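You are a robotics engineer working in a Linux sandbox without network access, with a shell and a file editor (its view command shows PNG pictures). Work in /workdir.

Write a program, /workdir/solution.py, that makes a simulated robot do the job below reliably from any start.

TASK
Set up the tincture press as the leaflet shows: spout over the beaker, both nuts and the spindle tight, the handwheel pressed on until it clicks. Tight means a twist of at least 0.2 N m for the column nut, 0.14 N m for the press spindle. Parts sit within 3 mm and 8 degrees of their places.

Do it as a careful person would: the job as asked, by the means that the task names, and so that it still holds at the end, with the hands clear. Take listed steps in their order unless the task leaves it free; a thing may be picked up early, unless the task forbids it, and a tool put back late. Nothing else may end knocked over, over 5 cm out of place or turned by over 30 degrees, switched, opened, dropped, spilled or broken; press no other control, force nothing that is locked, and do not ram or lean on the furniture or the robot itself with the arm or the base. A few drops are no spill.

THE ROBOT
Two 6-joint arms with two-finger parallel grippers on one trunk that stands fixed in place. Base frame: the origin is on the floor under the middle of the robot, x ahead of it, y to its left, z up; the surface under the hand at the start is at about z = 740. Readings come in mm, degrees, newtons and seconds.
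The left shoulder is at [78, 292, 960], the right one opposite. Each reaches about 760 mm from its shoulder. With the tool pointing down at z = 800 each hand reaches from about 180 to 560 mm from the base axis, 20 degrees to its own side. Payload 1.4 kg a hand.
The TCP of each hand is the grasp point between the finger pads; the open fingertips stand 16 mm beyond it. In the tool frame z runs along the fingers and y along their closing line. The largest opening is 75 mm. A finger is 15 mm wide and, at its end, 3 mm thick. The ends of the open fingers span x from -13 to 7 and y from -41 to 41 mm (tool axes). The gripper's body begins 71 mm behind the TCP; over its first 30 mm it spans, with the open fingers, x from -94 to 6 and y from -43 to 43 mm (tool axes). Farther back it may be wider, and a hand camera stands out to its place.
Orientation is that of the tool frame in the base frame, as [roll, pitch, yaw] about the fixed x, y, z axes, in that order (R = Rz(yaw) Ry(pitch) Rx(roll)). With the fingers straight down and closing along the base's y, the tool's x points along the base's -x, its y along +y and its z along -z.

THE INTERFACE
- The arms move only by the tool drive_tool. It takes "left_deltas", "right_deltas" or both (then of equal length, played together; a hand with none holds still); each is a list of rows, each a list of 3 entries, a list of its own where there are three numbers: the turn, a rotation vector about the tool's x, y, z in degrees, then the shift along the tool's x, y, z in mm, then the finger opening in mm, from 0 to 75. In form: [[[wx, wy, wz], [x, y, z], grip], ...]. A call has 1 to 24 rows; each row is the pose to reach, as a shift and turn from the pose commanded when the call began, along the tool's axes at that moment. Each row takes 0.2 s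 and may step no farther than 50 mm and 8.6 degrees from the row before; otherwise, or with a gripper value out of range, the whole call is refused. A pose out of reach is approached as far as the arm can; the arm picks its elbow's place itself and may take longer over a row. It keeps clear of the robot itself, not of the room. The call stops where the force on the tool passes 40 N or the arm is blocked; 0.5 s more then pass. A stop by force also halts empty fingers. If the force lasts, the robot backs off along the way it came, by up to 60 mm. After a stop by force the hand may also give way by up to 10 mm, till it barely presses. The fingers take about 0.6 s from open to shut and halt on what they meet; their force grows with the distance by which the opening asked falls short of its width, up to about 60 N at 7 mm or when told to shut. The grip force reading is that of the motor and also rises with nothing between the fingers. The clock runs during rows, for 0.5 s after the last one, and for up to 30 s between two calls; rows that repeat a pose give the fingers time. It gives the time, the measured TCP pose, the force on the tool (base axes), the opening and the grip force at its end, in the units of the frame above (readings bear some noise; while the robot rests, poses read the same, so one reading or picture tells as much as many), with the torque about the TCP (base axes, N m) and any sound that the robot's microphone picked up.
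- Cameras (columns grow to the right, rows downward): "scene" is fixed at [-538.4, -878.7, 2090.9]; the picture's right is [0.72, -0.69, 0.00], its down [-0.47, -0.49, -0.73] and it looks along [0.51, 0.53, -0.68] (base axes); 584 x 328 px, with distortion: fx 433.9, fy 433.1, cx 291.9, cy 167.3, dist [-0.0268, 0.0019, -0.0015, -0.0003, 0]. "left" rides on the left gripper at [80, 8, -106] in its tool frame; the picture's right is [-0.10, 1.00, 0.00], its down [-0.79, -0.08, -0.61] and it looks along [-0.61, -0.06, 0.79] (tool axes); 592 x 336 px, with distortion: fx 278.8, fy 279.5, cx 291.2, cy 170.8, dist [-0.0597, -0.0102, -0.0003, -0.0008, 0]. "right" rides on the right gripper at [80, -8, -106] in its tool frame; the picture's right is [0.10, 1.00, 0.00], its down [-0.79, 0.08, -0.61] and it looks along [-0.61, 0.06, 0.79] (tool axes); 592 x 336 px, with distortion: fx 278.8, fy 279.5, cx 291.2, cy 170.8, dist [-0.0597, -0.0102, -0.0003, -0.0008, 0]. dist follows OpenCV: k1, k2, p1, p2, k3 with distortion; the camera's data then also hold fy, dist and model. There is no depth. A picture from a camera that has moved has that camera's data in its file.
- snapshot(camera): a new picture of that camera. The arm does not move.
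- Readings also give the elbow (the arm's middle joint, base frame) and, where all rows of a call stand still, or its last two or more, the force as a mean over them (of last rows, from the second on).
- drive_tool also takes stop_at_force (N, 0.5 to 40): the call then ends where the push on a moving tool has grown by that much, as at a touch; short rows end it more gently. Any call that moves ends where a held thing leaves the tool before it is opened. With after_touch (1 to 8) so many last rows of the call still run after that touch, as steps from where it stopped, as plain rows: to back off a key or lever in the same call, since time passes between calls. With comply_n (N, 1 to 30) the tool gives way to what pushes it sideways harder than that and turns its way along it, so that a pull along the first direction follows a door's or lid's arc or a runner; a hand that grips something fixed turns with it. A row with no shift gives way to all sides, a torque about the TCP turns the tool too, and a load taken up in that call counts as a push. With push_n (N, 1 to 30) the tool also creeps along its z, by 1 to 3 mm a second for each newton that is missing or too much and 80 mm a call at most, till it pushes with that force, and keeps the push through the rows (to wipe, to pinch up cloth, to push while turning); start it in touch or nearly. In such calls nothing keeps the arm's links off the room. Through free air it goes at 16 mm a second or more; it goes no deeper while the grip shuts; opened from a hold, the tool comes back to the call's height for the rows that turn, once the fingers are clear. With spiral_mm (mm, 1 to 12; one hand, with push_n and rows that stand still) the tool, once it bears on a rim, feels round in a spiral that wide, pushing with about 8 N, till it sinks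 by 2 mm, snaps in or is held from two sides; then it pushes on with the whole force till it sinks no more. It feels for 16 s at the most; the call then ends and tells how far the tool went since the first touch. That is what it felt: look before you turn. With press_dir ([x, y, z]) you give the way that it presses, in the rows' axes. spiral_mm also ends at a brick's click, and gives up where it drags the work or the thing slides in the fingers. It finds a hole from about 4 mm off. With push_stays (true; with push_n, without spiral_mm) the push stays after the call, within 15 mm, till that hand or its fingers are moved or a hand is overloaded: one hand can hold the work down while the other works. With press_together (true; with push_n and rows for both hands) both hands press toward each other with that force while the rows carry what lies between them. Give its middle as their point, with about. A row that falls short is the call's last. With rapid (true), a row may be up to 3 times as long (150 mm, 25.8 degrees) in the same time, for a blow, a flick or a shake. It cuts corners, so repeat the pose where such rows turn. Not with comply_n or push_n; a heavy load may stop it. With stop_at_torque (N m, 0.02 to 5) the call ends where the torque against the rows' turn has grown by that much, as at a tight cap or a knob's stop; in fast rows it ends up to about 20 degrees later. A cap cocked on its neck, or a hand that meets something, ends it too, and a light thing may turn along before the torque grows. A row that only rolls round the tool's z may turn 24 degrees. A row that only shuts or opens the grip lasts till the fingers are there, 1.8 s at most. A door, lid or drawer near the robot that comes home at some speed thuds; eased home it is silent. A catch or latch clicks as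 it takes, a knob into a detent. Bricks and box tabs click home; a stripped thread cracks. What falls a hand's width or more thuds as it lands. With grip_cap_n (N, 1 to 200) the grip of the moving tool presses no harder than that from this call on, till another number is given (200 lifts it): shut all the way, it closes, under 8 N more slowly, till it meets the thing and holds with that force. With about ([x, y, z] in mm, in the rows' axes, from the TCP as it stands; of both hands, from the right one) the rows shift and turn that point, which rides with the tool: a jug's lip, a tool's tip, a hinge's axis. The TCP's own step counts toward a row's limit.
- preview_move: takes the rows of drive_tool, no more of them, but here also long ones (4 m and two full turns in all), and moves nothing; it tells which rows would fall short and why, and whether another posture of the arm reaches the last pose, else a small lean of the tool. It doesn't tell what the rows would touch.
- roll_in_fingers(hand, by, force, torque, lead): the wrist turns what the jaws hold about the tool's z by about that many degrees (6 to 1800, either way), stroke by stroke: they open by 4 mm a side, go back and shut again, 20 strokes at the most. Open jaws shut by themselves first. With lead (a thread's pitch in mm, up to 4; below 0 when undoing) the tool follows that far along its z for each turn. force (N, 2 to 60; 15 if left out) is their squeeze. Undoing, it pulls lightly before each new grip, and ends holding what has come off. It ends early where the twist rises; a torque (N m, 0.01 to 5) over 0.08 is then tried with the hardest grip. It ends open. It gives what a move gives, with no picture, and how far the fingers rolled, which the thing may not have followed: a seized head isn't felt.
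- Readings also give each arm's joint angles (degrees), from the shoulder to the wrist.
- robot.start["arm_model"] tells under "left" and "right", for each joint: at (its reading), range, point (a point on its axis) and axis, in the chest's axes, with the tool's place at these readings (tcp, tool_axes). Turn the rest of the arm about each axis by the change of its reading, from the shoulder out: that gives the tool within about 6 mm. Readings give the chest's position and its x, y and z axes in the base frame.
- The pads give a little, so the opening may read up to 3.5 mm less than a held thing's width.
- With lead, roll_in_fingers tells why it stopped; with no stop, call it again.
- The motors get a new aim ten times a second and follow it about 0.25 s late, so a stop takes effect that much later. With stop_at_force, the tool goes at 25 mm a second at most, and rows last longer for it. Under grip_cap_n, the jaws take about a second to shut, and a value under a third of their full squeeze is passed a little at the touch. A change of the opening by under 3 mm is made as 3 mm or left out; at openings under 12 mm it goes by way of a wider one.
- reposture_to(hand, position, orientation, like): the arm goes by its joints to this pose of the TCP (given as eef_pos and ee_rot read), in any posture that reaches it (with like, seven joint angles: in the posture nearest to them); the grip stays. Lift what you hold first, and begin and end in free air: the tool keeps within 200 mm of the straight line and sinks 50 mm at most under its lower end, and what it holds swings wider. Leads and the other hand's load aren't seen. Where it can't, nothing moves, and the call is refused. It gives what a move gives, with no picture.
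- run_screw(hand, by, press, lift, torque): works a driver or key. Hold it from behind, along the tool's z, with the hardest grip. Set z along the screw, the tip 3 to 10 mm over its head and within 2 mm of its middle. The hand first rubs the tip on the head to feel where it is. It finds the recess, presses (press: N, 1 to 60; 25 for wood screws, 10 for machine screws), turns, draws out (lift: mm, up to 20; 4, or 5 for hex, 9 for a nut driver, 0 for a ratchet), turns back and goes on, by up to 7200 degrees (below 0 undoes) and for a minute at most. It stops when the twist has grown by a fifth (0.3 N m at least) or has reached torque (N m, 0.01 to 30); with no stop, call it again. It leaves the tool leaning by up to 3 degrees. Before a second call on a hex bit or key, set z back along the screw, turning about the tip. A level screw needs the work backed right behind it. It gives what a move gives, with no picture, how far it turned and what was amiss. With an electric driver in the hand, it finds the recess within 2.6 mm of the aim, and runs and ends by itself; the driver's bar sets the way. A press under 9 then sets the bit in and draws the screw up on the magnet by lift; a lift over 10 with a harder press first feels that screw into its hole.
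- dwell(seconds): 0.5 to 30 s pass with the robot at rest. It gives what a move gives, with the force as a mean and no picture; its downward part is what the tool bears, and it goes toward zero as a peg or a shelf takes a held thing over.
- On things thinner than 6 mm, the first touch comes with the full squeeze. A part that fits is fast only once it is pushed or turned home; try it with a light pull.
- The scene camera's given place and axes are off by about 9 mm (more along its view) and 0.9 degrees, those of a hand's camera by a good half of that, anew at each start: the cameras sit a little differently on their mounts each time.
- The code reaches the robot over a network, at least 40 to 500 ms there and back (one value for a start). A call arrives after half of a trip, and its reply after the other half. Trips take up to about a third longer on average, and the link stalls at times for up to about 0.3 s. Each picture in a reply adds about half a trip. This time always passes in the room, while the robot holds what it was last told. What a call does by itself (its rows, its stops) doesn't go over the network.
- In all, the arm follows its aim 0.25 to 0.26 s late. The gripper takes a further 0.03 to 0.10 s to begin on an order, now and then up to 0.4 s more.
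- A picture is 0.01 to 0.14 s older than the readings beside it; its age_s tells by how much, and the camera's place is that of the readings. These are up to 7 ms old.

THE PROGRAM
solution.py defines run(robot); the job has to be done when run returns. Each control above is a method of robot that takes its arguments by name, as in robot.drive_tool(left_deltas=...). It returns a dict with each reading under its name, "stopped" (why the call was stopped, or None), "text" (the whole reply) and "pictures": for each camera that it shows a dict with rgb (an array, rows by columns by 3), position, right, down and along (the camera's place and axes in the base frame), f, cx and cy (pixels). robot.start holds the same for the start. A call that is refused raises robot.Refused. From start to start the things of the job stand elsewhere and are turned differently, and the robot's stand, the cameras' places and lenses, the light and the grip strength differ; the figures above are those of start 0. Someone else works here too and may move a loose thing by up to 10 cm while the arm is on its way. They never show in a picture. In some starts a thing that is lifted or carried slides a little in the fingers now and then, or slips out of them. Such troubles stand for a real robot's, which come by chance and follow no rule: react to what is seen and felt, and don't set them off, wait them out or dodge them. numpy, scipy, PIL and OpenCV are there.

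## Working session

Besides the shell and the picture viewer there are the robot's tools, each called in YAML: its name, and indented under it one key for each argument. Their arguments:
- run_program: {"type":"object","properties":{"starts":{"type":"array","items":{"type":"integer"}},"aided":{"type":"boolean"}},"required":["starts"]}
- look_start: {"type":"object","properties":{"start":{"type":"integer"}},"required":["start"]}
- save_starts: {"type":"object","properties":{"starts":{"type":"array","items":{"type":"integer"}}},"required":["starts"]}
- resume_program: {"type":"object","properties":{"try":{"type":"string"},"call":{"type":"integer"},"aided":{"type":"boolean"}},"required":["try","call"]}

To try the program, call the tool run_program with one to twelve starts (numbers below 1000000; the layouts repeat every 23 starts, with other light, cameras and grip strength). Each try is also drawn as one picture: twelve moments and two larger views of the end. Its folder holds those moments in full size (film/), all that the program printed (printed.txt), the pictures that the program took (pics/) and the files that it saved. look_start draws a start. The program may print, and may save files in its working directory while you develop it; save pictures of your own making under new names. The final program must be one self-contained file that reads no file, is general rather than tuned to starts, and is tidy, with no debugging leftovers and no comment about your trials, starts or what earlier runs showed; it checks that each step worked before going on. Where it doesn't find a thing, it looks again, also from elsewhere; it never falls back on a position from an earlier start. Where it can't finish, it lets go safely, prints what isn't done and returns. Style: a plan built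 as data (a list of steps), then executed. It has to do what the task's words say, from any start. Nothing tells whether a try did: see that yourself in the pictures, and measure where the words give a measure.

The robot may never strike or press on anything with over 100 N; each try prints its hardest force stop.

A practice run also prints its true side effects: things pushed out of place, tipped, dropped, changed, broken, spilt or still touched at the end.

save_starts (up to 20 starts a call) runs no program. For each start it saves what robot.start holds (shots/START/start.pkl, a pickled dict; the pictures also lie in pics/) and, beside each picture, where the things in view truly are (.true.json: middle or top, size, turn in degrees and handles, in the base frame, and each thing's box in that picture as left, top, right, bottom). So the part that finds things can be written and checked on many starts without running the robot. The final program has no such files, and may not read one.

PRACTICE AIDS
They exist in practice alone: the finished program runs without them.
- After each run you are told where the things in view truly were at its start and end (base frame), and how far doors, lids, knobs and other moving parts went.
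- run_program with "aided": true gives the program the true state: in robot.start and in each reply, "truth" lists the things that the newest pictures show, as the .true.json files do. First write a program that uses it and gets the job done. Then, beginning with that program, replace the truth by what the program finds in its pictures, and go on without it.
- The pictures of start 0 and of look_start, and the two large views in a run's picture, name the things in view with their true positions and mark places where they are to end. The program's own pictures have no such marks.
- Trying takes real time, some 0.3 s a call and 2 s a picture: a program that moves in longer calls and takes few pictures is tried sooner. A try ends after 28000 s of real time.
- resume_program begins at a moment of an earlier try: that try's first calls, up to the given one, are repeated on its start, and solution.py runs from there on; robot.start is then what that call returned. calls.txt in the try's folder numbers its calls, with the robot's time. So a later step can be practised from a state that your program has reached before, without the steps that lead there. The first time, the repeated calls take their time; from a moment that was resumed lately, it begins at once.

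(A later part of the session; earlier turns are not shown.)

```bash
cd /workdir; wc src/*; cat mk.sh; cat src/e_arms.py
```

```text
   191    825   5626 src/a_geometry.py
   250   1610  11810 src/b_shapes.py
   256   1490  12236 src/c_vision.py
   230   1379  11415 src/d_belief.py
   239   1193  10402 src/e_arms.py
   321   2137  17492 src/f_planning.py
   173   1315  10344 src/g_finding.py
   175   1086   9563 src/h_scout.py
   348   2156  19303 src/i_carrier.py
   327   1988  17154 src/j_fitter.py
    74    373   3311 src/k_plan.py
  2584  15552 128656 total
# dev build: tmp/dev.py; with "s" as first argument also solution.py
cat src/[a-y]_*.py dev/exp.py > tmp/dev.py; python -m py_compile tmp/dev.py
if [ "$1" = s ]; then shift; cat tmp/dev.py $(for f in "$@"; do echo dev/$f.py; done) > solution.py; python -m py_compile solution.py; fi


# ---------------------------------------------------------------- the arms

STICTION = np.array([0.5, 1.2, 1.05, 1.15, 0.78, 0.72])
DRAG = np.array([0.25, 0.7, 0.65, 0.7, 0.5, 0.5])
SAG = np.array([0, 0.15, 0.15, 0, 0, 0])
STIFFNESS = np.radians([80.0, 80, 80, 10, 10, 10])
ROWS, LONGEST_TURN = 24, 165  # in one call; at half a turn, a rotation vector flips over


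class Setback(Exception):
    """A step did not turn out as meant."""


class Stop(Setback):
    """The robot ended a move early."""


class Barred(Setback):
    """There is no free path."""


class Link:
    """The robot, with a count of the clicks that it has heard."""

    def __init__(self, robot):
        self.robot, self.start, self.clicks = robot, robot.start, 0

    def call(self, name, **arguments):
        try:
            reply = getattr(self.robot, name)(**arguments)
        except self.robot.Refused as refusal:
            raise Setback(f"{name} was refused: {refusal}") from None
        self.clicks += bool(re.search("heard.*(snap|click)", reply["text"]))
        return reply


def read_joints(reply, side):
    R = Rotation.from_euler("xyz", reply[side + "_ee_rot"], degrees=True).as_matrix()
    return solve(side, pose(R, reply[side + "_eef_pos"]))


def row_length(A, B, shift, turn):
    angle = np.degrees(np.arccos(np.clip(((A[..., :3, :3] * B[..., :3, :3]).sum((-1, -2)) - 1) / 2, -1, 1)))
    return np.maximum(norm(A[..., :3, 3] - B[..., :3, 3]) / shift, angle / turn)


class Arm:
    """One arm. Poses given to it are true ones; it allows for its joints' offsets and friction."""

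    def __init__(self, robot, side, belief):
        self.robot, self.side, self.belief = robot, side, belief
        self.offset, self.droop = np.zeros(6), np.zeros(6)
        self.stance = Stance(self, read_joints(robot.start, side), robot.start[side + "_opening"])
        self.aim, self.grip = self.stance.joints, 75.0
        self.nominal = inverse(self.stance.tool()) @ picture_pose(robot.start["pictures"][side])
        self.mount = Mount(self.nominal)
        self.other = self.held = self.table_tone = None
        belief.reset(self, offset_prior(side))
        belief.reset(self.stance, PLAY)
        belief.reset(self.mount, (0.5, 0.5, 0.7, 0.3, 0.3, 0.3))

    def nudge(self, step):
        self.offset = self.offset + step

    @property
    def pose(self):
        return self.stance.tool()

    @property
    def joints(self):
        return self.stance.joints

    @property
    def opening(self):
        return self.stance.opening

    @property
    def empty(self):
        """Whether the jaws have closed on nothing where the held part should be."""
        return self.opening < max(HANDLING[self.held.kind].width - 10, 1.5)

    @property
    def sag(self):
        """How far the joints rest beyond their aims, under the arm's weight and its load's."""
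        if self.held is None:
            return SAG + self.droop
        middle = apply(self.held.local, self.held.shape.middle)
        return SAG + self.droop + self.strain(self.joints, middle, -UP * HANDLING[self.held.kind].weight)

    @property
    def friction(self):
        """The shoulder's friction grows with the reach."""
        reach = norm(self.pose[:2, 3] - shoulder(self.side)[:2])
        return np.array([1, 0.55 + reach / 900, 1, 1, 1, 1])

    @property
    def strayed(self):
        """By how many degrees a joint is farther from its aim than friction accounts for."""
        return (np.abs(self.aim + self.sag - self.joints) - STICTION * self.friction).max()

    def take_in(self, reply):
        old, self.stance = self.stance, Stance(self, read_joints(reply, self.side), reply[self.side + "_opening"])
        self.belief.follow(old, self.stance)

    def slack(self, q):
        """The limits hold for the joints as they are read."""
        return slack(q - self.offset)

    def joints_for(self, T):
        q = solve(self.side, T)
        if np.min(self.slack(q)) < -5:
            raise Setback("a pose is out of reach")
        return q - self.offset - self.stance.play

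    def regain(self, q):
        """Gives the arm a known aim; the last one is lost after a stop, and where the robot shuns its own body."""
        T = forward(self.side, q)
        self.take_in(self.robot.call(
            "reposture_to", hand=self.side, position=T[:3, 3].tolist(),
            orientation=Rotation.from_matrix(T[:3, :3]).as_euler("xyz", degrees=True).tolist()))
        self.aim, self.droop = q, np.zeros(6)

    def pace(self, waypoints, shift=45.0, turn=8.0):
        """Joint angles row by row along waypoints, easing in and out."""
        fine = np.vstack([waypoints[0]] + [np.linspace(a, b, 2 + int(np.abs(b - a).max() / 3))[1:]
                                           for a, b in zip(waypoints, waypoints[1:])])
        poses = forward(self.side, fine)
        covered = np.r_[0, np.cumsum(row_length(poses[:-1], poses[1:], shift, turn) + 1e-6)]
        steps = np.ones(math.ceil(covered[-1]) + (covered[-1] > 2))
        if covered[-1] > 2:
            steps[[0, -1]] = 0.5
        marks = np.cumsum(steps) / steps.sum() * covered[-1]
        return list(np.array([np.interp(marks, covered, column) for column in fine.T]).T)

    def line(self, poses, shift=20.0, turn=8.0):
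        """Rows that take the tool along straight lines through the poses."""
        path = [self.pose]
        for B in poses:
            A, n = path[-1], 1 + int(row_length(path[-1], B, 15, 4))
            path += [between(A, B, (k + 1) / n) for k in range(n)]
        return self.pace(self.joints_for(np.array(path)), shift, turn)

    def led(self, rows):
        """Rows whose aims lead each moving joint by its friction."""
        rates = np.diff([self.joints] + rows, axis=0)
        return list(rows - self.sag + DRAG * self.friction * np.clip(rates / 0.15, -1, 1))

    def shaken(self, q, size=1.6, rows=12):
        """Rows that shake the joints less and less, so that friction holds none of them off its aim."""
        swings = np.linspace(size, 0.7, rows) * np.cos(np.arange(rows) * math.pi / 2)
        return list(q - self.sag + np.outer(np.r_[swings, 0], STICTION * self.friction * [1, 1, -1, 1, 1, 1]))

    def strain(self, q, tip, force):
        """How far the aim must lie beyond the soft joints for a point of the tool to give a force (N)."""
        J = twists(self.side, q + self.offset, apply(forward(self.side, q + self.offset), tip))
        return np.degrees(J[:3]).T @ force / 1000 / STIFFNESS

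    def run(self, rows, grips=None, **options):
        """Plays rows of joint angles, with an opening for each or one for all."""
        drive({self: (rows, grips)}, **options)

    def glide(self, *poses, speed=20.0, grip=None):
        rows = self.led(self.line(poses, speed))
        self.run(rows + rows[-1:], grip)

    def settle(self, T, speed=20.0):
        """Goes to a pose in free air as exactly as the arm can, and learns how it droops there."""
        for attempt in range(3):
            rows = self.line([T], speed)
            self.run(self.led(rows) + self.shaken(rows[-1], 1.6))
            miss = self.joints - rows[-1]
            if np.abs(miss).max() < 0.65:
                self.droop = np.clip(self.droop + 0.5 * miss, -1.2, 1.2)
                return
            if np.abs(miss).max() < 1.4:
                self.droop = np.clip(self.droop + 0.8 * miss, -1.2, 1.2)
            elif attempt < 2:
                self.regain(self.joints)
            else:
                raise Setback("something holds the arm back")

    def bear(self, poses, tip, force, speed=4.0, shake=0.0, turn=8.0, **options):
        """Goes through poses while a point of the tool gives a force; at the end it may shake."""
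        rows = [q + self.strain(q, tip, force) for q in self.line(poses, speed, turn)]
        led = self.led(rows)
        self.run(led + (self.shaken(rows[-1], shake) if shake else led[-1:]), **options)

    def relax(self):
        """Takes the strain off the joints where they stand."""
        self.run(list(np.linspace(self.aim, self.joints - self.sag, 3)[1:]))

    def jaws(self, opening, rows=4, **options):
        self.run([self.aim] * rows, opening, **options)

    def look(self):
        picture = self.robot.call("snapshot", camera=self.side)["pictures"][self.side]
        self.stance.joints = solve(self.side, picture_pose(picture) @ inverse(self.nominal))
        view = View(picture, self.stance)
        view.cover_robot(self.other.stance)
        return view


def drive(moves, free=False, **options):
    """Plays rows for one arm or both. In a free move they are to meet nothing."""
    plans = {}
    for arm, (rows, grips) in moves.items():
        grips = np.broadcast_to(arm.grip if grips is None else grips, len(rows))
        plan, last = [], arm.aim
        for q, grip in zip(rows, grips):
            q = np.clip(q, LOW + 0.3, HIGH - 0.3)
            n = max(1, math.ceil(row_length(forward(arm.side, last), forward(arm.side, q), 49, 8.5)))
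            n += n > 1
            plan += [(last + (q - last) * (k + 1) / n, float(np.clip(grip, 0, 75))) for k in range(n)]
            last = q
        plans[arm] = plan
    first, count = 0, max(map(len, plans.values()))
    while first < count:
        parts = {arm: (plan + plan[-1:] * (count - len(plan)))[first:first + ROWS] for arm, plan in plans.items()}
        steps = {arm: inverse(forward(arm.side, arm.aim)) @ forward(arm.side, np.array([q for q, _ in part]))
                 for arm, part in parts.items()}
        taken = min(np.cumprod(norm(rotvec(D[:, :3, :3])) < LONGEST_TURN).sum() for D in steps.values())
        deltas, first = {}, first + taken
        for arm, part in parts.items():
            deltas[arm.side + "_deltas"] = [[rotvec(D[:3, :3]).tolist(), D[:3, 3].tolist(), grip]
                                            for D, (_, grip) in zip(steps[arm], part[:taken])]
            arm.aim, arm.grip = part[taken - 1]
        reply = arm.robot.call("drive_tool", **deltas, **options)
        for arm in plans:
            arm.take_in(reply)
        if reply["stopped"]:
            for arm in plans:
                arm.aim = arm.joints
            raise Stop(reply["stopped"])
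        if free and any(arm.strayed > 2.5 for arm in plans):
            for arm in plans:
                arm.regain(arm.joints)
            raise Setback("something holds the arm back")
```

```bash
cd /workdir; cat src/i_carrier.py
```

```text
# ---------------------------------------------------------------- taking, setting down and drawing over the table

RELAY = 1.5  # the cost of setting a part down and taking it up once more
STEP = 15.0
FINGER_WAIST = np.array([[7, 7, -10], [7, -7, -10], [-29, 4, -10], [-29, -4, -10]])
# Points on top of the low parts, most of them in holes, where a fingertip can draw them along.
TOUCH_POINTS = {"bar": ((0, 0, 22), (-72, 0, 17.8), (72, 0, 17.8)), "plate": ((0, 0, 10),), "nut": ((0, 0, 14),),
                "wheel": ((0, 0, 18),), "block": ((0, 0, 24),), "piston": ((0, 0, 29.5),), "pan": ((0, 0, 10),),
                "spindle": ((-12.8, 0, 67.5),), "herb": ((0, 0, 48),)}


@dataclass
class Haul:
    """A way to draw a part over the table: by which of its points, with which hand pose, and through which poses."""
    cost: float
    point: np.ndarray
    path: np.ndarray
    in_the_way: list
    arm: Arm = None
    hand: np.ndarray = None


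class Carrier(Scout):
    """Moves parts about on the table and gets them into the right hand."""

    def __init__(self, robot):
        super().__init__(robot)
        self.whim, self.chance, self.waiting = 0.0, np.random.default_rng(0), set()

    def best(self, costs, whim=0.0):
        """The index of the least cost; after a setback, of one of the lesser ones."""
        if np.isinf(costs.min(initial=np.inf)):
            raise Setback("the arms cannot get there")
        return best_of(costs + (self.whim + whim) * self.chance.random(costs.shape))

    def see_held(self, arm, eyes, *others, slip=1.0):
        """Updates how the held part lies in the fingers, with a wider search if it has swung or slid."""
        thing = arm.held
        if arm.empty:
            raise Setback(f"the {thing.kind} slipped out of the fingers")
        self.belief.let_slip(thing, slip)
        self.see(eyes, *others, thing)
        views = sorted((view for view in self.views if len(view.outline(thing, self.things)[0]) > 30),
                       key=lambda view: view.supports[thing])
        if views and views[0].supports[thing] < (0.5 if len(views) == 1 else 0.4):
            swings = [pose(rot_y(angle), [0, 0, 8 + slide]) @ pose(p=[0, 0, -8]) @ thing.local
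                      for angle in span(24, 6) for slide in (0, 5)]
            self.belief.let_slip(thing, 2)
            before = self.belief.saved()
            self.belief.loosen(thing, np.array([3, 3, 3, 1, 1, 1]) * (len(views) - 1))
            supports = [self.belief.match(view, thing, 0.4, swings if view is views[0] else None) for view in views]
            if max(supports) >= 0.6 and np.mean(supports) > np.mean([view.supports[thing] for view in views]) + 0.13:
                return True
            self.belief.restore(before)
        return thing.support >= 0.4

    def grasp(self, arm, thing, spin, grip):
        """Takes up the part that the hand hovers over, by a grip turned round it. Tells whether it was still there."""
        handling, lift, hold = HANDLING[thing.kind], 20 if thing.parent is None else 35, spin @ grip

        def miss():
            return norm(arm.pose[:3, 3] - (thing.pose @ hold)[:3, 3])

        arm.glide(backed_off(thing.pose @ hold, 22))
        self.see([arm], thing)
        if thing.support < 0.25:
            self.withdraw(arm, 48)
            return False
        arm.glide(thing.pose @ hold, speed=8)
        for leeway in (3.5, 4, 5, 6.5):
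            if miss() > 2:
                arm.settle(thing.pose @ hold)
            self.see([arm], thing)
            if miss() < leeway:
                break
        else:
            raise Setback(f"the hand did not get to the {thing.kind}")
        arm.jaws(0, 5, grip_cap_n=handling.force)
        local = inverse(arm.pose) @ thing.pose @ spin
        if not handling.fits(arm.opening):
            arm.jaws(handling.coming(thing))
            raise Setback(f"the jaws missed the {thing.kind}")
        local[1, 3] = inverse(grip)[1, 3]
        self.belief.put(thing, arm, local, (1.5, 1.5, 1, 2, 2, 2))
        arm.held = thing
        arm.glide(raised(arm.pose, lift), backed_off(raised(arm.pose, lift), 50 - lift), speed=15)
        self.see_held(arm, [arm])
        return True

    def take(self, thing, onward):
        """Takes a part with the arm and grip that suit best; `onward()` prices, per arm and grip, what follows."""
        if thing not in self.things and not self.search(thing, [], IN_REACH):
            raise Setback(f"the {thing.kind} is nowhere to be seen")
        handling, moves = HANDLING[thing.kind], 0
        for attempt in range(10):
            self.stand_up(thing)
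            costs = self.taking(thing, handling.grips)
            if costs.min() > 4.5 and thing.parent is None and moves < 6 and self.free_up(thing):
                moves += 1
                continue
            arm = self.reach_for(thing, handling.grips, costs + onward(costs.min(1))[:, None], attempt - moves - 1)
            if arm:
                return arm
        raise Setback(f"the {thing.kind} could not be taken")

    def taking(self, thing, grips, places=None):
        """Per arm, place and grip: the cost of taking the part up or setting it down; by default, where it is."""
        places = likenesses(thing.kind, thing.pose) if places is None else places
        return np.array([self.room.table_costs(arm.side, thing, places, grips) for arm in self.arms])

    def reach_for(self, thing, grips, costs, whim):
        """Goes for the cheapest of the grips. Returns the arm if it then holds the part."""
        a, k, g = self.best(costs, max(whim, 0))
        arm, spin, tumble = self.arms[a], inverse(thing.pose) @ likenesses(thing.kind, thing.pose)[k], thing.tumble
        self.make_way(arm)
        self.travel(arm, backed_off(thing.pose @ spin @ grips[g], 70), HANDLING[thing.kind].coming(thing))
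        there = self.confirm(arm, thing) and thing.tumble == tumble
        return arm if there and self.grasp(arm, thing, spin, grips[g]) else None

    def stand_up(self, thing):
        """Turns a part that has fallen over upright again, a quarter turn at a time."""
        for attempt in range(8):
            if thing.tumble == TUMBLES[thing.kind][0]:
                return
            grips = fallen_grips(thing.kind, thing.tumble)
            (places, crowding), (relays, later) = (self.room.stops(thing, (), thing.tumble - by) for by in (90, 0))
            onward = (self.taking(thing, grips, places) + crowding[..., None]).min((1, 2), initial=np.inf)
            there = self.taking(thing, grips, relays)
            later = later + (there + onward[:, None, None]).min((0, 3)) + RELAY
            onward = np.minimum(onward, (there + later[..., None]).min((1, 2), initial=np.inf))
            arm = self.reach_for(thing, grips, self.taking(thing, grips) + onward[:, None], attempt / 4)
            if arm:
                self.set_down(arm, np.vstack([places, relays]), np.vstack([crowding, later]))
        raise Setback(f"the {thing.kind} could not be stood up")

    def let_go(self, arm):
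        """Opens the jaws on the held part and draws the hand back."""
        opening, arm.held = HANDLING[arm.held.kind].loose, None
        arm.jaws(opening, 3)
        self.withdraw(arm, 30)

    def set_down(self, arm, places, extra):
        """Sets the held part down in the one of those poses that suits best, given an extra cost for each."""
        thing = arm.held
        costs = self.room.table_costs(arm.side, thing, places, inverse(thing.local)[None])[..., 0]
        place = places[self.best(costs + extra)]
        self.make_way(arm)
        self.travel(arm, raised(place @ inverse(thing.local), 30))
        self.see_held(arm, [arm])
        arm.bear([place @ inverse(thing.local)], thing.local[:3, 3], -1.5 * UP, speed=8, shake=1.2)
        arm.relax()
        self.belief.lay(thing, pose(place[:3, :3], [*thing.position[:2], place[2, 3]]), 3)
        self.let_go(arm)
        self.see([arm], thing)

    def nearest_side(self, thing):
        return min(SIGN, key=lambda side: reach_of(side, thing.middle))

    def fetch(self, thing, seating):
        """Gets a part into a hand that can seat it, if need be by way of the table. `seating` prices an arm's grips."""
        grips = HANDLING[thing.kind].grips
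        direct = np.array([seating(arm.side, grips) for arm in self.arms])
        alike = 1 if thing.kind == "spindle" else min(24, len(HANDLING[thing.kind].turns))

        def relays():
            places, crowding = self.room.stops(thing)
            there = self.taking(thing, grips, places)
            later = (there + direct[:, None, None]).min((0, 3)).reshape(-1, alike, 24 // alike).min(1)
            return places, there, np.tile(later, alike) + crowding + RELAY

        def onward(taking):
            if (taking + direct).min() < taking.min() + direct.min() + RELAY:
                return direct
            _, there, later = relays()
            return np.minimum(direct, (there + later[..., None]).min((1, 2), initial=np.inf))

        for relayed in range(4):
            arm = thing.parent if isinstance(thing.parent, Arm) else self.take(thing, onward)
            grip = inverse(thing.local)[None]
            cost = seating(arm.side, grip)[0] - relayed
            if cost < direct.min() + RELAY:
                return arm
            places, _, later = relays()
            if cost < (self.room.table_costs(arm.side, thing, places, grip)[..., 0] + later).min(initial=np.inf):
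                return arm
            self.set_down(arm, places, later)
        raise Setback(f"no grip on the {thing.kind} suits its seat")

    def put_aside(self, thing, keep_off):
        places, crowding = self.room.stops(thing, [keep_off])
        there = self.taking(thing, HANDLING[thing.kind].grips, places)
        arm = self.take(thing, lambda _: (there + crowding[..., None]).min((1, 2), initial=np.inf))
        self.set_down(arm, places, crowding + np.min([reach_of(side, places[..., 3]) for side in SIGN], 0) / 400)

    def holds(self, thing):
        """Points by which a part can be drawn, each with hand poses and their extra costs."""
        if thing is self.base:
            heights = (75, 95, 115, 135)
            grips = np.vstack([pinch(height, 8, PITCHES[4::2]) for height in heights])
            for at in COLUMNS:
                hands = (thing.pose @ pose(rot_z(ANY_TURN[::2]), [*at, 0]))[:, None] @ grips
                yield np.r_[at, 110], hands.reshape(-1, 4, 4), np.tile(np.repeat(heights, len(grips) // 4) / 60, 24)
        for point in np.array(TOUCH_POINTS.get(thing.kind, ()), float):
            hands = pokes(apply(thing.pose, point) + UP, ANY_TURN, [0, 15, 30, 38, 45, 50, 55, 59, 62],
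                          [0, 45, -45, 65, -65, 110, -110])
            steepness = apply(hands, FINGER_WAIST)[..., 2].min(1) - apply(thing.pose, point)[2]
            yield point, hands, (180 - tilt_of(hands)) / 80 + 2.5 * np.exp(-steepness / 7)

    def plan_haul(self, thing, merit, worth):
        """The best way to draw a part to where `merit` is low, if it costs less than `worth`."""
        opening, foot, hauls, starts = 34 if thing is self.base else 0, foot_of(thing), [], {}
        maps = {other: apart_from(other.skin) for other in self.room.standing(thing)}
        movable = [other for other in maps if self.can_take(other)]
        lengths = STEP * np.arange(1, 21)
        for point, hands, extra in self.holds(thing):
            places = [thing.pose]
            for _ in lengths:
                places.append(drawn(thing.shape, places[-1], point, STEP * heading(np.arange(0, 360, 10.0))))
            places = np.stack(places[1:], 1)
            off_table = on_map(self.room.off_table, apply(places, np.array([thing.shape.middle, point]))).max(-1) > -15
            astray = self.room.outside(apply(places, foot)).max(-1) > 30
            costs = merit(places) + lengths / 400 + np.where(np.cumsum(off_table | astray, 1) > 0, np.inf, 0)
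            met = {}
            for other, gaps in maps.items():
                now, gap = on_map(gaps, apply(thing.pose, foot)).min() - 3, on_map(gaps, apply(places, foot)).min(-1)
                met[other] = np.cumsum(gap < np.minimum(now, 8 + 0.07 * lengths), 1) > 0
                met[other] |= (gap < min(now, 0.22 * thing.shape.height)) & (other in movable)
                costs = costs + np.where(met[other], RELAY if other in movable else np.inf, 0)
            extra = extra + self.whim * self.chance.random(len(hands))
            starts[tuple(point)] = [(hands, extra + self.room.costs(
                arm.side, [hands, backed_off(hands, 20), backed_off(hands, 50)], opening)) for arm in self.arms]
            hauls += [Haul(costs[way, step], point, places[way, :step + 1], [other for other in met if met[other][way, step]])
                      for way, step in np.argwhere(costs < worth)]
        hauls.sort(key=lambda haul: haul.cost)
        best, before = Haul(np.inf, None, None, []), thing.local
        least = min(costs.min() for each in starts.values() for _, costs in each) if starts else np.inf
        for haul in hauls[:40] + hauls[40:400:6]:
            for arm, (hands, costs) in zip(self.arms, starts[tuple(haul.point)]):
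                kept = np.flatnonzero(haul.cost + costs < best.cost)
                costs = costs[kept]
                for thing.local in haul.path[[-1, len(haul.path) // 2]]:
                    there = shifted(hands[kept], apply(thing.local, haul.point) - apply(before, haul.point))
                    costs = costs + 0.5 * self.room.costs(arm.side, [there, backed_off(there, 35)], opening, haul.in_the_way)
                thing.local = before
                if haul.cost + costs.min(initial=np.inf) < best.cost:
                    best = replace(haul, cost=haul.cost + costs.min(), arm=arm, hand=hands[kept[costs.argmin()]])
        return best if best.cost < least + worth + 1 else None

    def can_take(self, thing):
        """Whether a part is within easy reach and not itself waiting for room."""
        if thing.kind not in HANDLING or thing in self.waiting:
            return False
        hands = likenesses(thing.kind, thing.pose)[:, None] @ HANDLING[thing.kind].grips
        return any((self.room.awkwardness(side, hands)[tilt_of(hands) > 124] < 1.5).any() for side in SIGN)

    def haul(self, thing, merit, worth):
        """Clears the way and draws a part along, if a way is worth it. Tells whether one was."""
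        for _ in range(8):
            haul = self.plan_haul(thing, merit, worth)
            if haul is None:
                return False
            if haul.in_the_way:
                swept = apart_from(apply(np.vstack([thing.pose[None], haul.path]), foot_of(thing)).reshape(-1, 3))
                self.put_aside(min(haul.in_the_way, key=lambda other: other.middle[0]), swept - 15 - thing.shape.height / 7)
                continue
            hold = inverse(thing.pose) @ haul.hand
            self.make_way(haul.arm, haul.path[len(haul.path) // 2][:3, 3])
            self.travel(haul.arm, backed_off(haul.hand, 50), 34 if thing is self.base else 0)
            if self.see([haul.arm], thing) if thing is self.base else self.confirm(haul.arm, thing):
                self.drag(haul.arm, thing, haul.point, thing.pose @ hold, apply(haul.path[-1], haul.point))
                return True
            self.search(thing, self.views, norm(CELLS - thing.middle[:2]) < 130)
        raise Setback(f"the way for the {thing.kind} could not be cleared")

    def poke(self, arm, thing, hand, way):
        """Presses a fingertip on a part, a little short of its point, so that drawing it lets it sink into the hole."""
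        hold = inverse(thing.pose) @ shifted(hand, -2 * unit(way))
        for rise in (10, 5):
            arm.settle(raised(thing.pose @ hold, rise), speed=8)
            self.see([arm], thing)
        arm.bear([raised(thing.pose @ hold, -2)], 16 * UP, -8 * UP)
        return raised(thing.pose @ hold, -2)

    def drag(self, arm, thing, point, hand, to):
        """Pinches the base by a column, or presses a fingertip on a part, and draws that point to a place."""
        way, tip = (to - apply(thing.pose, point)) * [1, 1, 0], apply(inverse(hand) @ thing.pose, point)
        if thing is self.base:
            force = 6 * unit(way)
            arm.settle(hand, speed=8)
            arm.jaws(0, 4, grip_cap_n=30)
        else:
            force, hand = (4 + 0.5 * HANDLING[thing.kind].weight) * unit(way) - 8 * UP, self.poke(arm, thing, hand, way)
        eyes, going = [arm.other, arm] if thing is self.base else [arm], True
        for share in np.linspace(0, 1, 1 + math.ceil(norm(way) / 45))[1:]:
            before = apply(arm.pose, tip)
            try:
                arm.bear([shifted(hand, share * way)], tip, force, speed=8)
            except Stop:
                going = False
            T = drawn(thing.shape, thing.pose, point, (apply(arm.pose, tip) - before) * [1, 1, 0])
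            self.belief.lay(thing, T, 5)
            self.belief.loosen(arm.stance, PLAY)
            guesses = [turned(T, angle, apply(T, point)) for angle in span(24, 6)]
            if not (self.see(eyes, thing, guesses=guesses) and going):
                break
        arm.relax()
        if thing is self.base:
            arm.jaws(34)
        self.withdraw(arm, 45)
        self.belief.unsettle(thing, 3)
        self.see(eyes, thing)
        if thing is self.base:
            self.belief.unsettle(thing, 7)
            self.examine(thing.middle, 380, thing)
        if thing.support < 0.55:
            self.search(thing, self.views, norm(CELLS - thing.middle[:2]) < 130)

    def free_up(self, thing):
        """Draws a part nearer, or else takes away what stands before it. Tells whether there was a way to."""
        if not self.can_take(thing) and self.draw_near(thing):
            return True
        back = (shoulder(self.nearest_side(thing)) - thing.middle) * [1, 1, 0]
        lane = apart_from(np.vstack([thing.skin, thing.skin + unit(back) * np.clip(norm(back) - 450, 0, 170)])) - 45
        near = [other for other in self.room.standing(thing) if on_map(lane, other.skin).min() < 0 and self.can_take(other)]
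        if not near:
            return self.draw_near(thing)
        self.waiting.add(thing)
        try:
            self.put_aside(min(near, key=lambda other: on_map(lane, other.skin).min() - other.shape.height), lane)
        finally:
            self.waiting.remove(thing)
        return True

    def draw_near(self, thing):
        """Draws a part that no hand can take to where one can."""
        grips = HANDLING[thing.kind].grips
        spins = pose()[None] if thing.kind == "spindle" else HANDLING[thing.kind].spins[::1 + len(HANDLING[thing.kind].turns) // 16]
        hands = (spins[:, None] @ grips[::2]).reshape(-1, 4, 4)
        crowd = np.min([apart_from(other.skin) for other in self.room.standing(thing)], 0)

        def merit(places):
            tries = places[..., None, :, :] @ hands
            ease = np.min([self.room.awkwardness(side, tries) + ((180 - tilt_of(tries)) / 40) ** 2 for side in SIGN], (0, -1))
            return ease + 3 * np.exp(-on_map(crowd, apply(places, foot_of(thing))).min(-1).clip(0, None) / 15)

        return self.haul(thing, merit, 7)
```

```bash
cd /workdir; cat src/j_fitter.py
```

```text
# ---------------------------------------------------------------- putting the press together

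# Where to try, in mm from the seat's middle, when a part will not go in.
FEELERS = ((0, 0, 0), (0, 0, 0), (1, 0, 0), (-1, 0, 0), (0, 1, 0), (0, -1, 0))
# Forces (N) and sizes of shaking that ease a part down once it has entered.
EASINGS = ((3, 1.3), (3, 2.0), (5, 1.3), (2, 2.6), (6, 2.0))
# Grips for turning an upright part.
TWIST_GRIPS = {"nut": pinch(3, 6, np.arange(0.0, 61, 5)), "spindle": pinch(62, 6, np.arange(0.0, 91, 7.5))}


@dataclass(eq=False)
class Seat:
    """Where a part belongs. `entry`, `halt` and `slack` are heights above its home."""
    kind: str
    on: str  # the part that it is centred on
    height: float  # of its underside over that part's
    entry: float  # where it first meets what guides it
    halt: float = 0.0  # how far the hand takes it
    slack: float = 1.8  # how much higher still counts as in
    at: tuple = PEDESTAL
    marks: tuple = ((0.0, 0.0, 0.0),)  # the points of the part that are lined up
    aim: float = 1.0  # how exactly it must be lined up
    reach: float = 430.0  # up to which distance from the shoulder the arm is exact enough
    pitch: float = 0.0  # of its thread
    twist: float = 0.0  # N m that it is tightened to
    thing: Thing = None

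    def strain(self, distance):
        return (np.maximum(distance - self.reach, 0) / 80) ** 2 + (np.maximum(275 - distance, 0) / 40) ** 2


class Fitter(Carrier):
    """Seats, screws on and presses on the parts."""

    def part_for(self, seat):
        """The part for a seat; of the nuts, one that is still loose."""
        if seat.thing is None:
            loose = [thing for thing in self.parts if thing.kind == seat.kind and thing.parent is None]
            return min(loose, key=lambda thing: norm(thing.position - self.place(seat)[:3, 3]))
        return seat.thing

    def place(self, seat, yaw=0.0, rise=0.0):
        on = self.part(seat.on)
        x, y, _ = apply(on.pose, np.r_[seat.at, 0] if on is self.base else on.shape.height * UP)
        return raised(pose(rot_z(yaw_of(self.base.pose) + yaw), [x, y, on.position[2] + seat.height]), rise)

    def rise(self, seat):
        return seat.thing.position[2] - self.place(seat)[2, 3]

    def place_base(self, seats):
        """Draws the base to where the arms work well on those seats and all of it is surely on the table."""
        def merit(places):
            overhang = on_map(self.room.off_table, apply(places, foot_of(self.base))).max(-1)
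            total = (np.maximum(overhang - 3, 0) / 7) ** 2
            for seat in seats:
                spot, part = apply(places, np.r_[seat.at, 0]), self.part_for(seat)
                far = [reach_of(side, part.middle) > 590 and side != self.nearest_side(part) for side in SIGN]
                reaches = [reach_of(side, spot) for side in SIGN]
                total += np.min([seat.strain(reach) + RELAY * relay for reach, relay in zip(reaches, far)], 0)
                total += (np.maximum(np.max(reaches, 0) - seat.reach - 150, 0) / 200) ** 2
            return total

        for _ in range(4):
            if not self.haul(self.base, merit, merit(self.base.pose) - RELAY):
                break

    def seating(self, seat):
        """Prices an arm's grips for seating the part."""
        def costs(side, grips):
            T, entry = self.place(seat, 0, seat.halt), seat.entry - seat.halt
            if seat.pitch:
                found = self.room.sweeps(side, seat.thing, T, grips, 0, entry + HOVER, 135)[0]
            else:
                found = self.room.seat_costs(side, seat.thing, T @ HANDLING[seat.kind].spins, grips, entry).min(0)
            return found + seat.strain(reach_of(side, T[:3, 3]))

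        return costs

    def watch(self, arm, seat):
        """Brings the other hand's camera to look at the seat from the side. Returns the arms that see it."""
        points = apply(self.place(seat, 0, seat.entry + np.array([-12.0, -4, 4, 12, 20])), np.array(seat.marks))
        q = self.room.vantage(arm.other, 0, points.reshape(-1, 3), [15, 28, 42], [260, 320, 390, 480], crosswise=True)
        return [arm, arm.other] if self.reaches(arm.other, q, 0) else [arm]

    def see_seat(self, arm, eyes, seat, slip=1.0):
        return self.see_held(arm, eyes, self.base, self.part(seat.on), slip=slip)

    def touch_down(self, arm, eyes, seat, yaw, aside):
        """Lines the part up just over its seat, then lowers it by the shoulder alone, while friction holds the rest."""
        thing, marks = seat.thing, np.array(seat.marks)
        for patience in (0.8, 1.0, 1.2, 1.5, 2.0):
            arc = twists(arm.side, arm.stance.true_joints(), thing.position)[:3, 1]
            q = solve(arm.side, shifted(self.place(seat, yaw, seat.entry), aside) @ inverse(thing.local))
            if self.room.clearances(arm.side, q[None], arm.opening)[0, 2:].min() < -4:
                raise Setback(f"the {seat.kind} has turned too far in the fingers")
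            arm.settle(forward(arm.side, q + [0, 6 / arc[2], 0, 0, 0, 0]), speed=8)
            self.see_seat(arm, eyes, seat, 0.3)
            off = apply(thing.pose, marks) - apply(self.place(seat, yaw, seat.entry), marks) - aside
            above = off[:, 2].mean()
            if norm((off - arc * above / arc[2])[:, :2]).max() < patience * seat.aim:
                break
        q = arm.aim.copy()
        q[1] = arm.joints[1] - (above + 4) / arc[2] - arm.sag[1] + STICTION[1] * arm.friction[1] + 0.3
        arm.run(list(np.linspace(arm.aim, q, 6)[1:]) + [q])
        self.see_seat(arm, eyes, seat, 0.5)

    def ease_down(self, arm, eyes, seat, yaw):
        """Pushes the part lightly and shakes it. Tells whether it went all the way in."""
        thing = seat.thing
        for number, (force, shake) in enumerate(EASINGS):
            rise = self.rise(seat)
            if number > 1:
                arm.glide(self.place(seat, yaw, rise + 3) @ inverse(thing.local), speed=4)
            to = seat.halt if rise < seat.entry - 3 else max(seat.halt, seat.entry - 8)
            arm.bear([self.place(seat, yaw, to) @ inverse(thing.local)], thing.local[:3, 3],
                     -force * UP * (seat.kind != "herb"), shake=shake)
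            self.see_seat(arm, eyes, seat)
            if self.rise(seat) < seat.halt + seat.slack:
                return True
            if self.rise(seat) > seat.entry - 3:
                return False
        return False

    def insert(self, arm, seat, yaw, took=lambda: True):
        """Puts the held part in its seat, anew until it is in and `took()`. Returns the arms that watch."""
        thing = seat.thing
        self.make_way(arm)
        self.travel(arm, self.place(seat, yaw, seat.entry + HOVER) @ inverse(thing.local))
        for aside in FEELERS:
            eyes = self.watch(arm, seat)
            if not self.see_seat(arm, eyes, seat):
                raise Setback(f"the {seat.kind} does not show in the fingers")
            self.touch_down(arm, eyes, seat, yaw, (1 + self.whim) * np.array(aside))
            if self.ease_down(arm, eyes, seat, yaw) and took():
                return eyes
            arm.bear([self.place(seat, yaw, seat.entry + 9) @ inverse(thing.local)], thing.local[:3, 3], 0 * UP, 6, 1.3)
        raise Setback(f"the {seat.kind} would not go in")

    def stack(self, seat):
        """Sets a part in its seat, lets go, and looks whether it sits right."""
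        thing = seat.thing = self.part_for(seat)
        arm, spins = self.fetch(thing, self.seating(seat)), HANDLING[seat.kind].spins
        costs = self.room.seat_costs(arm.side, thing, self.place(seat, 0, seat.halt) @ spins, inverse(thing.local)[None],
                                     seat.entry - seat.halt)
        yaw = HANDLING[seat.kind].turns[self.best(costs)[0]]
        try:
            eyes = self.insert(arm, seat, yaw)
        except Setback:
            eyes = [arm]
            if not arm.empty or norm((thing.position - self.place(seat)[:3, 3])[:2]) > 15:
                raise
        arm.relax()
        self.belief.put(thing, self.base, inverse(self.base.pose) @ raised(thing.pose, -seat.halt), LOOSE)
        self.let_go(arm)
        self.inspect(eyes, seat, yaw)

    def flaw(self, seat, yaw):
        """How far a part is off its seat, as a share of what may pass."""
        miss = inverse(self.place(seat, yaw)) @ seat.thing.pose
        return max(norm(miss[:2, 3]) / 4, miss[2, 3] / (seat.slack + 1), tilt_of(miss) / 4,
                   abs(yaw_of(miss)) / 5 * (seat.kind == "pan")) * (seat.kind != "herb")

    def inspect(self, eyes, seat, yaw):
        """Looks whether a part that has been let go sits right; in doubt, also from above."""
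        thing, below = seat.thing, (self.base, self.part(seat.on))
        seated = inverse(self.base.pose) @ self.place(seat, yaw_of(thing.local))
        cases = [(1.1, [seated], SEATED), (1.0, [thing.local], LOOSE), (0.87, tipped(seated, 5)[1:], LOOSE)]
        self.see(eyes[::-1], *below)
        views = self.views
        self.belief.choose(views, thing, cases)
        if thing.support < 0.4 or self.flaw(seat, yaw) > 1:
            views = views + self.examine(apply(thing.pose, thing.shape.height * UP), 210, *below)
            with self.belief.recalling(views):
                self.belief.choose(views, thing, cases)
        if thing.support < 0.3:
            self.mislay(thing)
            raise Setback(f"the {seat.kind} is not in its seat")
        if self.flaw(seat, yaw) > 1 + self.whim / 3 and thing.support >= 0.4:
            raise Setback(f"the {seat.kind} sits askew")
        self.settle_in(seat, max(0, self.rise(seat)) if seat.kind == "wheel" else 0)
        for view in self.views:
            self.belief.match(view, thing, 0.5)

    def settle_in(self, seat, rise):
        """Takes the part to stand upright on its seat's axis."""
        T = pose(rot_z(yaw_of(seat.thing.pose)), self.place(seat, 0, rise)[:3, 3])
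        self.belief.put(seat.thing, self.base, inverse(self.base.pose) @ T, SEATED)

    def turn(self, arm, T, grip, first, last, force, **options):
        """Swings the hand round a part at T to the last of two yaws, bearing down. Returns the yaw that it gets to."""
        def yaw():
            middle = (first + last) / 2
            return middle + wrap(yaw_of(inverse(T) @ arm.pose @ inverse(grip)) - middle)

        hands = T @ pose(rot_z(np.linspace(yaw(), last, 17)[1:])) @ grip
        with contextlib.suppress(Stop):
            arm.bear(list(hands), apply(inverse(grip), grip[2, 3] * UP), -force * UP, speed=35, **options)
        return yaw()

    def start_thread(self, seat):
        """Sets the part on its thread and turns it until a light pull no longer lifts it."""
        thing = seat.thing
        arm = self.fetch(thing, self.seating(seat))
        (cost,), (first,), (last,) = self.room.sweeps(
            arm.side, thing, self.place(seat, 0, seat.halt), inverse(thing.local)[None], 0, seat.entry + HOVER - seat.halt, 135)

        def took():
            self.park(arm.other)
            T, grip = self.place(seat, 0, self.rise(seat)), inverse(thing.local)
            self.turn(arm, T, grip, first, last, 4)
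            height = thing.position[2]
            arm.bear([arm.pose], thing.local[:3, 3], 4 * UP, shake=1.3)
            lifted = thing.position[2] - height
            arm.relax()
            if lifted > 4:
                self.turn(arm, raised(T, lifted), grip, last, first, 0)
            return lifted <= 4

        self.insert(arm, seat, first, took)
        self.settle_in(seat, seat.halt - 1)
        self.belief.loosen(thing, (0, 0, 1.7, 0, 0, 0))
        self.let_go(arm)

    def screw_on(self, seat):
        """Starts a part on its thread and turns it, stroke by stroke, until the twist stops one stroke after the other."""
        thing = seat.thing = self.part_for(seat)
        if thing.parent is not self.base:
            self.start_thread(seat)
        handling, grips, rise = HANDLING[seat.kind], TWIST_GRIPS[seat.kind], max(self.rise(seat), 0)
        sweeps = np.array([self.room.sweeps(arm.side, thing, self.place(seat, 0, rise), grips, rise, 0, 210) for arm in self.arms])
        a, g = self.best(sweeps[:, 0] + (180 - tilt_of(grips)) / 50)
        arm, grip, (first, last) = self.arms[a], grips[g], sweeps[a, 1:, g]
        self.make_way(arm)
        self.travel(arm, backed_off(self.place(seat, first, rise) @ grip, 30), handling.loose)
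        self.see([arm], self.base, thing)
        stalls, at_home = 0, 0.0
        for _ in range(int((rise / seat.pitch + 3) * 360 / (first - last) * 1.5)):
            T = self.place(seat, 0, max(self.rise(seat), 0))
            if norm(arm.pose[:3, 3] - (T @ pose(rot_z(first)) @ grip)[:3, 3]) > 2.5:
                arm.settle(T @ pose(rot_z(first)) @ grip, speed=10)
            angle = first - self.stroke(arm, seat, T, grip, first, last)
            self.settle_in(seat, max(self.rise(seat) - seat.pitch * angle / 360, 0))
            self.turn(arm, self.place(seat, 0, self.rise(seat)), grip, last, first, 0)
            self.see([arm], self.base, thing)
            at_home += angle * (self.rise(seat) < seat.slack / 2)
            stalls = (stalls + 1) * (angle < first - last - 8 and self.rise(seat) < 2 * seat.slack)
            if stalls >= (2 if angle < 25 else 3) or at_home > 360 * (1 + seat.slack / seat.pitch):
                return self.withdraw(arm, 30)
        raise Setback(f"the {seat.kind} did not come tight")

    def stroke(self, arm, seat, T, grip, first, last):
        """Grips, turns until the twist is enough, and lets go. Returns the yaw that the hand gets to."""
        handling, near = HANDLING[seat.kind], self.rise(seat) < seat.slack + seat.pitch / 2
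        arm.jaws(0, 3, grip_cap_n=handling.force)
        if not handling.fits(arm.opening):
            gone = arm.opening < handling.width / 2
            arm.jaws(handling.loose)
            if gone:
                self.withdraw(arm, 45)
                self.mislay(seat.thing)
            raise Setback(f"the jaws missed the {seat.kind}")
        yaw = self.turn(arm, T, grip, first, last, 2, turn=3 if near else 8, stop_at_torque=seat.twist * (2 - near))
        arm.run([arm.joints - arm.sag] * 4, [0, 0, handling.loose, handling.loose])
        return yaw

    def press_on(self, seat):
        """Sets a part in its seat and presses on its middle, harder and harder, until it clicks."""
        if seat.thing is None or seat.thing.parent is not self.base:
            self.link.clicks = 0
            self.stack(seat)
        if self.link.clicks:
            return
        thing, top = seat.thing, seat.thing.shape.height * UP
        hands = pokes(apply(thing.pose, top) + 2 * UP, ANY_TURN, np.arange(0.0, 61, 5), [0])
        tips = apply(inverse(hands), apply(thing.pose, top))
        costs = [self.room.costs(arm.side, [hands, backed_off(hands, 25)], 0)
                 + [norm(arm.strain(q, tip, UP)) * 4 for q, tip in zip(solve(arm.side, hands), tips)] for arm in self.arms]
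        a, k = self.best(np.array(costs))
        arm, hold = self.arms[a], inverse(thing.pose) @ hands[k]
        self.make_way(arm)
        self.travel(arm, backed_off(hands[k], 25), 0)
        self.see([arm], self.base, thing)
        arm.settle(thing.pose @ hold, speed=6)
        for force in (4, 10, 15, 20, 25, 30, 35):
            if not self.link.clicks:
                arm.bear([raised(thing.pose @ hold, -3)], tips[k], -force * UP, shake=1.0)
        arm.relax()
        self.withdraw(arm, 30)
        if not self.link.clicks:
            raise Setback(f"the {seat.kind} did not click")

    def mislay(self, thing):
        """Looks on the table for a part that has fallen."""
        thing.fell = True
        self.belief.lay(thing, lying(thing.kind, *thing.middle[:2]), 10)
        self.search(thing, [], norm(CELLS - thing.middle[:2]) < 200)

    def recover(self):
        """Frees the hands after a setback; what one of them holds is set down on the table."""
        for arm in self.arms:
            thing = arm.held
            arm.relax()
            if thing is None:
                if self.elbow_room(arm) < 15:
                    arm.jaws(min(75, arm.opening + 12), 3)
                    self.withdraw(arm, 45)
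            elif arm.empty:
                arm.held, thing.parent, thing.local = None, None, lying(thing.kind, *thing.middle[:2])
                self.withdraw(arm, 45)
                self.mislay(thing)
            else:
                if arm.slack(solve(arm.side, raised(arm.pose, 30))) > 0:
                    arm.glide(raised(arm.pose, 30), speed=6)
                self.set_down(arm, *self.room.stops(thing))

    def lower_and_let_go(self, arm):
        """As a last resort: lowers what a hand holds until it rests on something."""
        if arm.held is not None:
            with contextlib.suppress(Setback):
                arm.bear([raised(arm.pose, TABLE - arm.held.skin[:, 2].min())], 0 * UP, 0 * UP, stop_at_force=12)
            self.let_go(arm)

    def clear_off(self):
        for arm in self.arms:
            self.make_way(arm)
```

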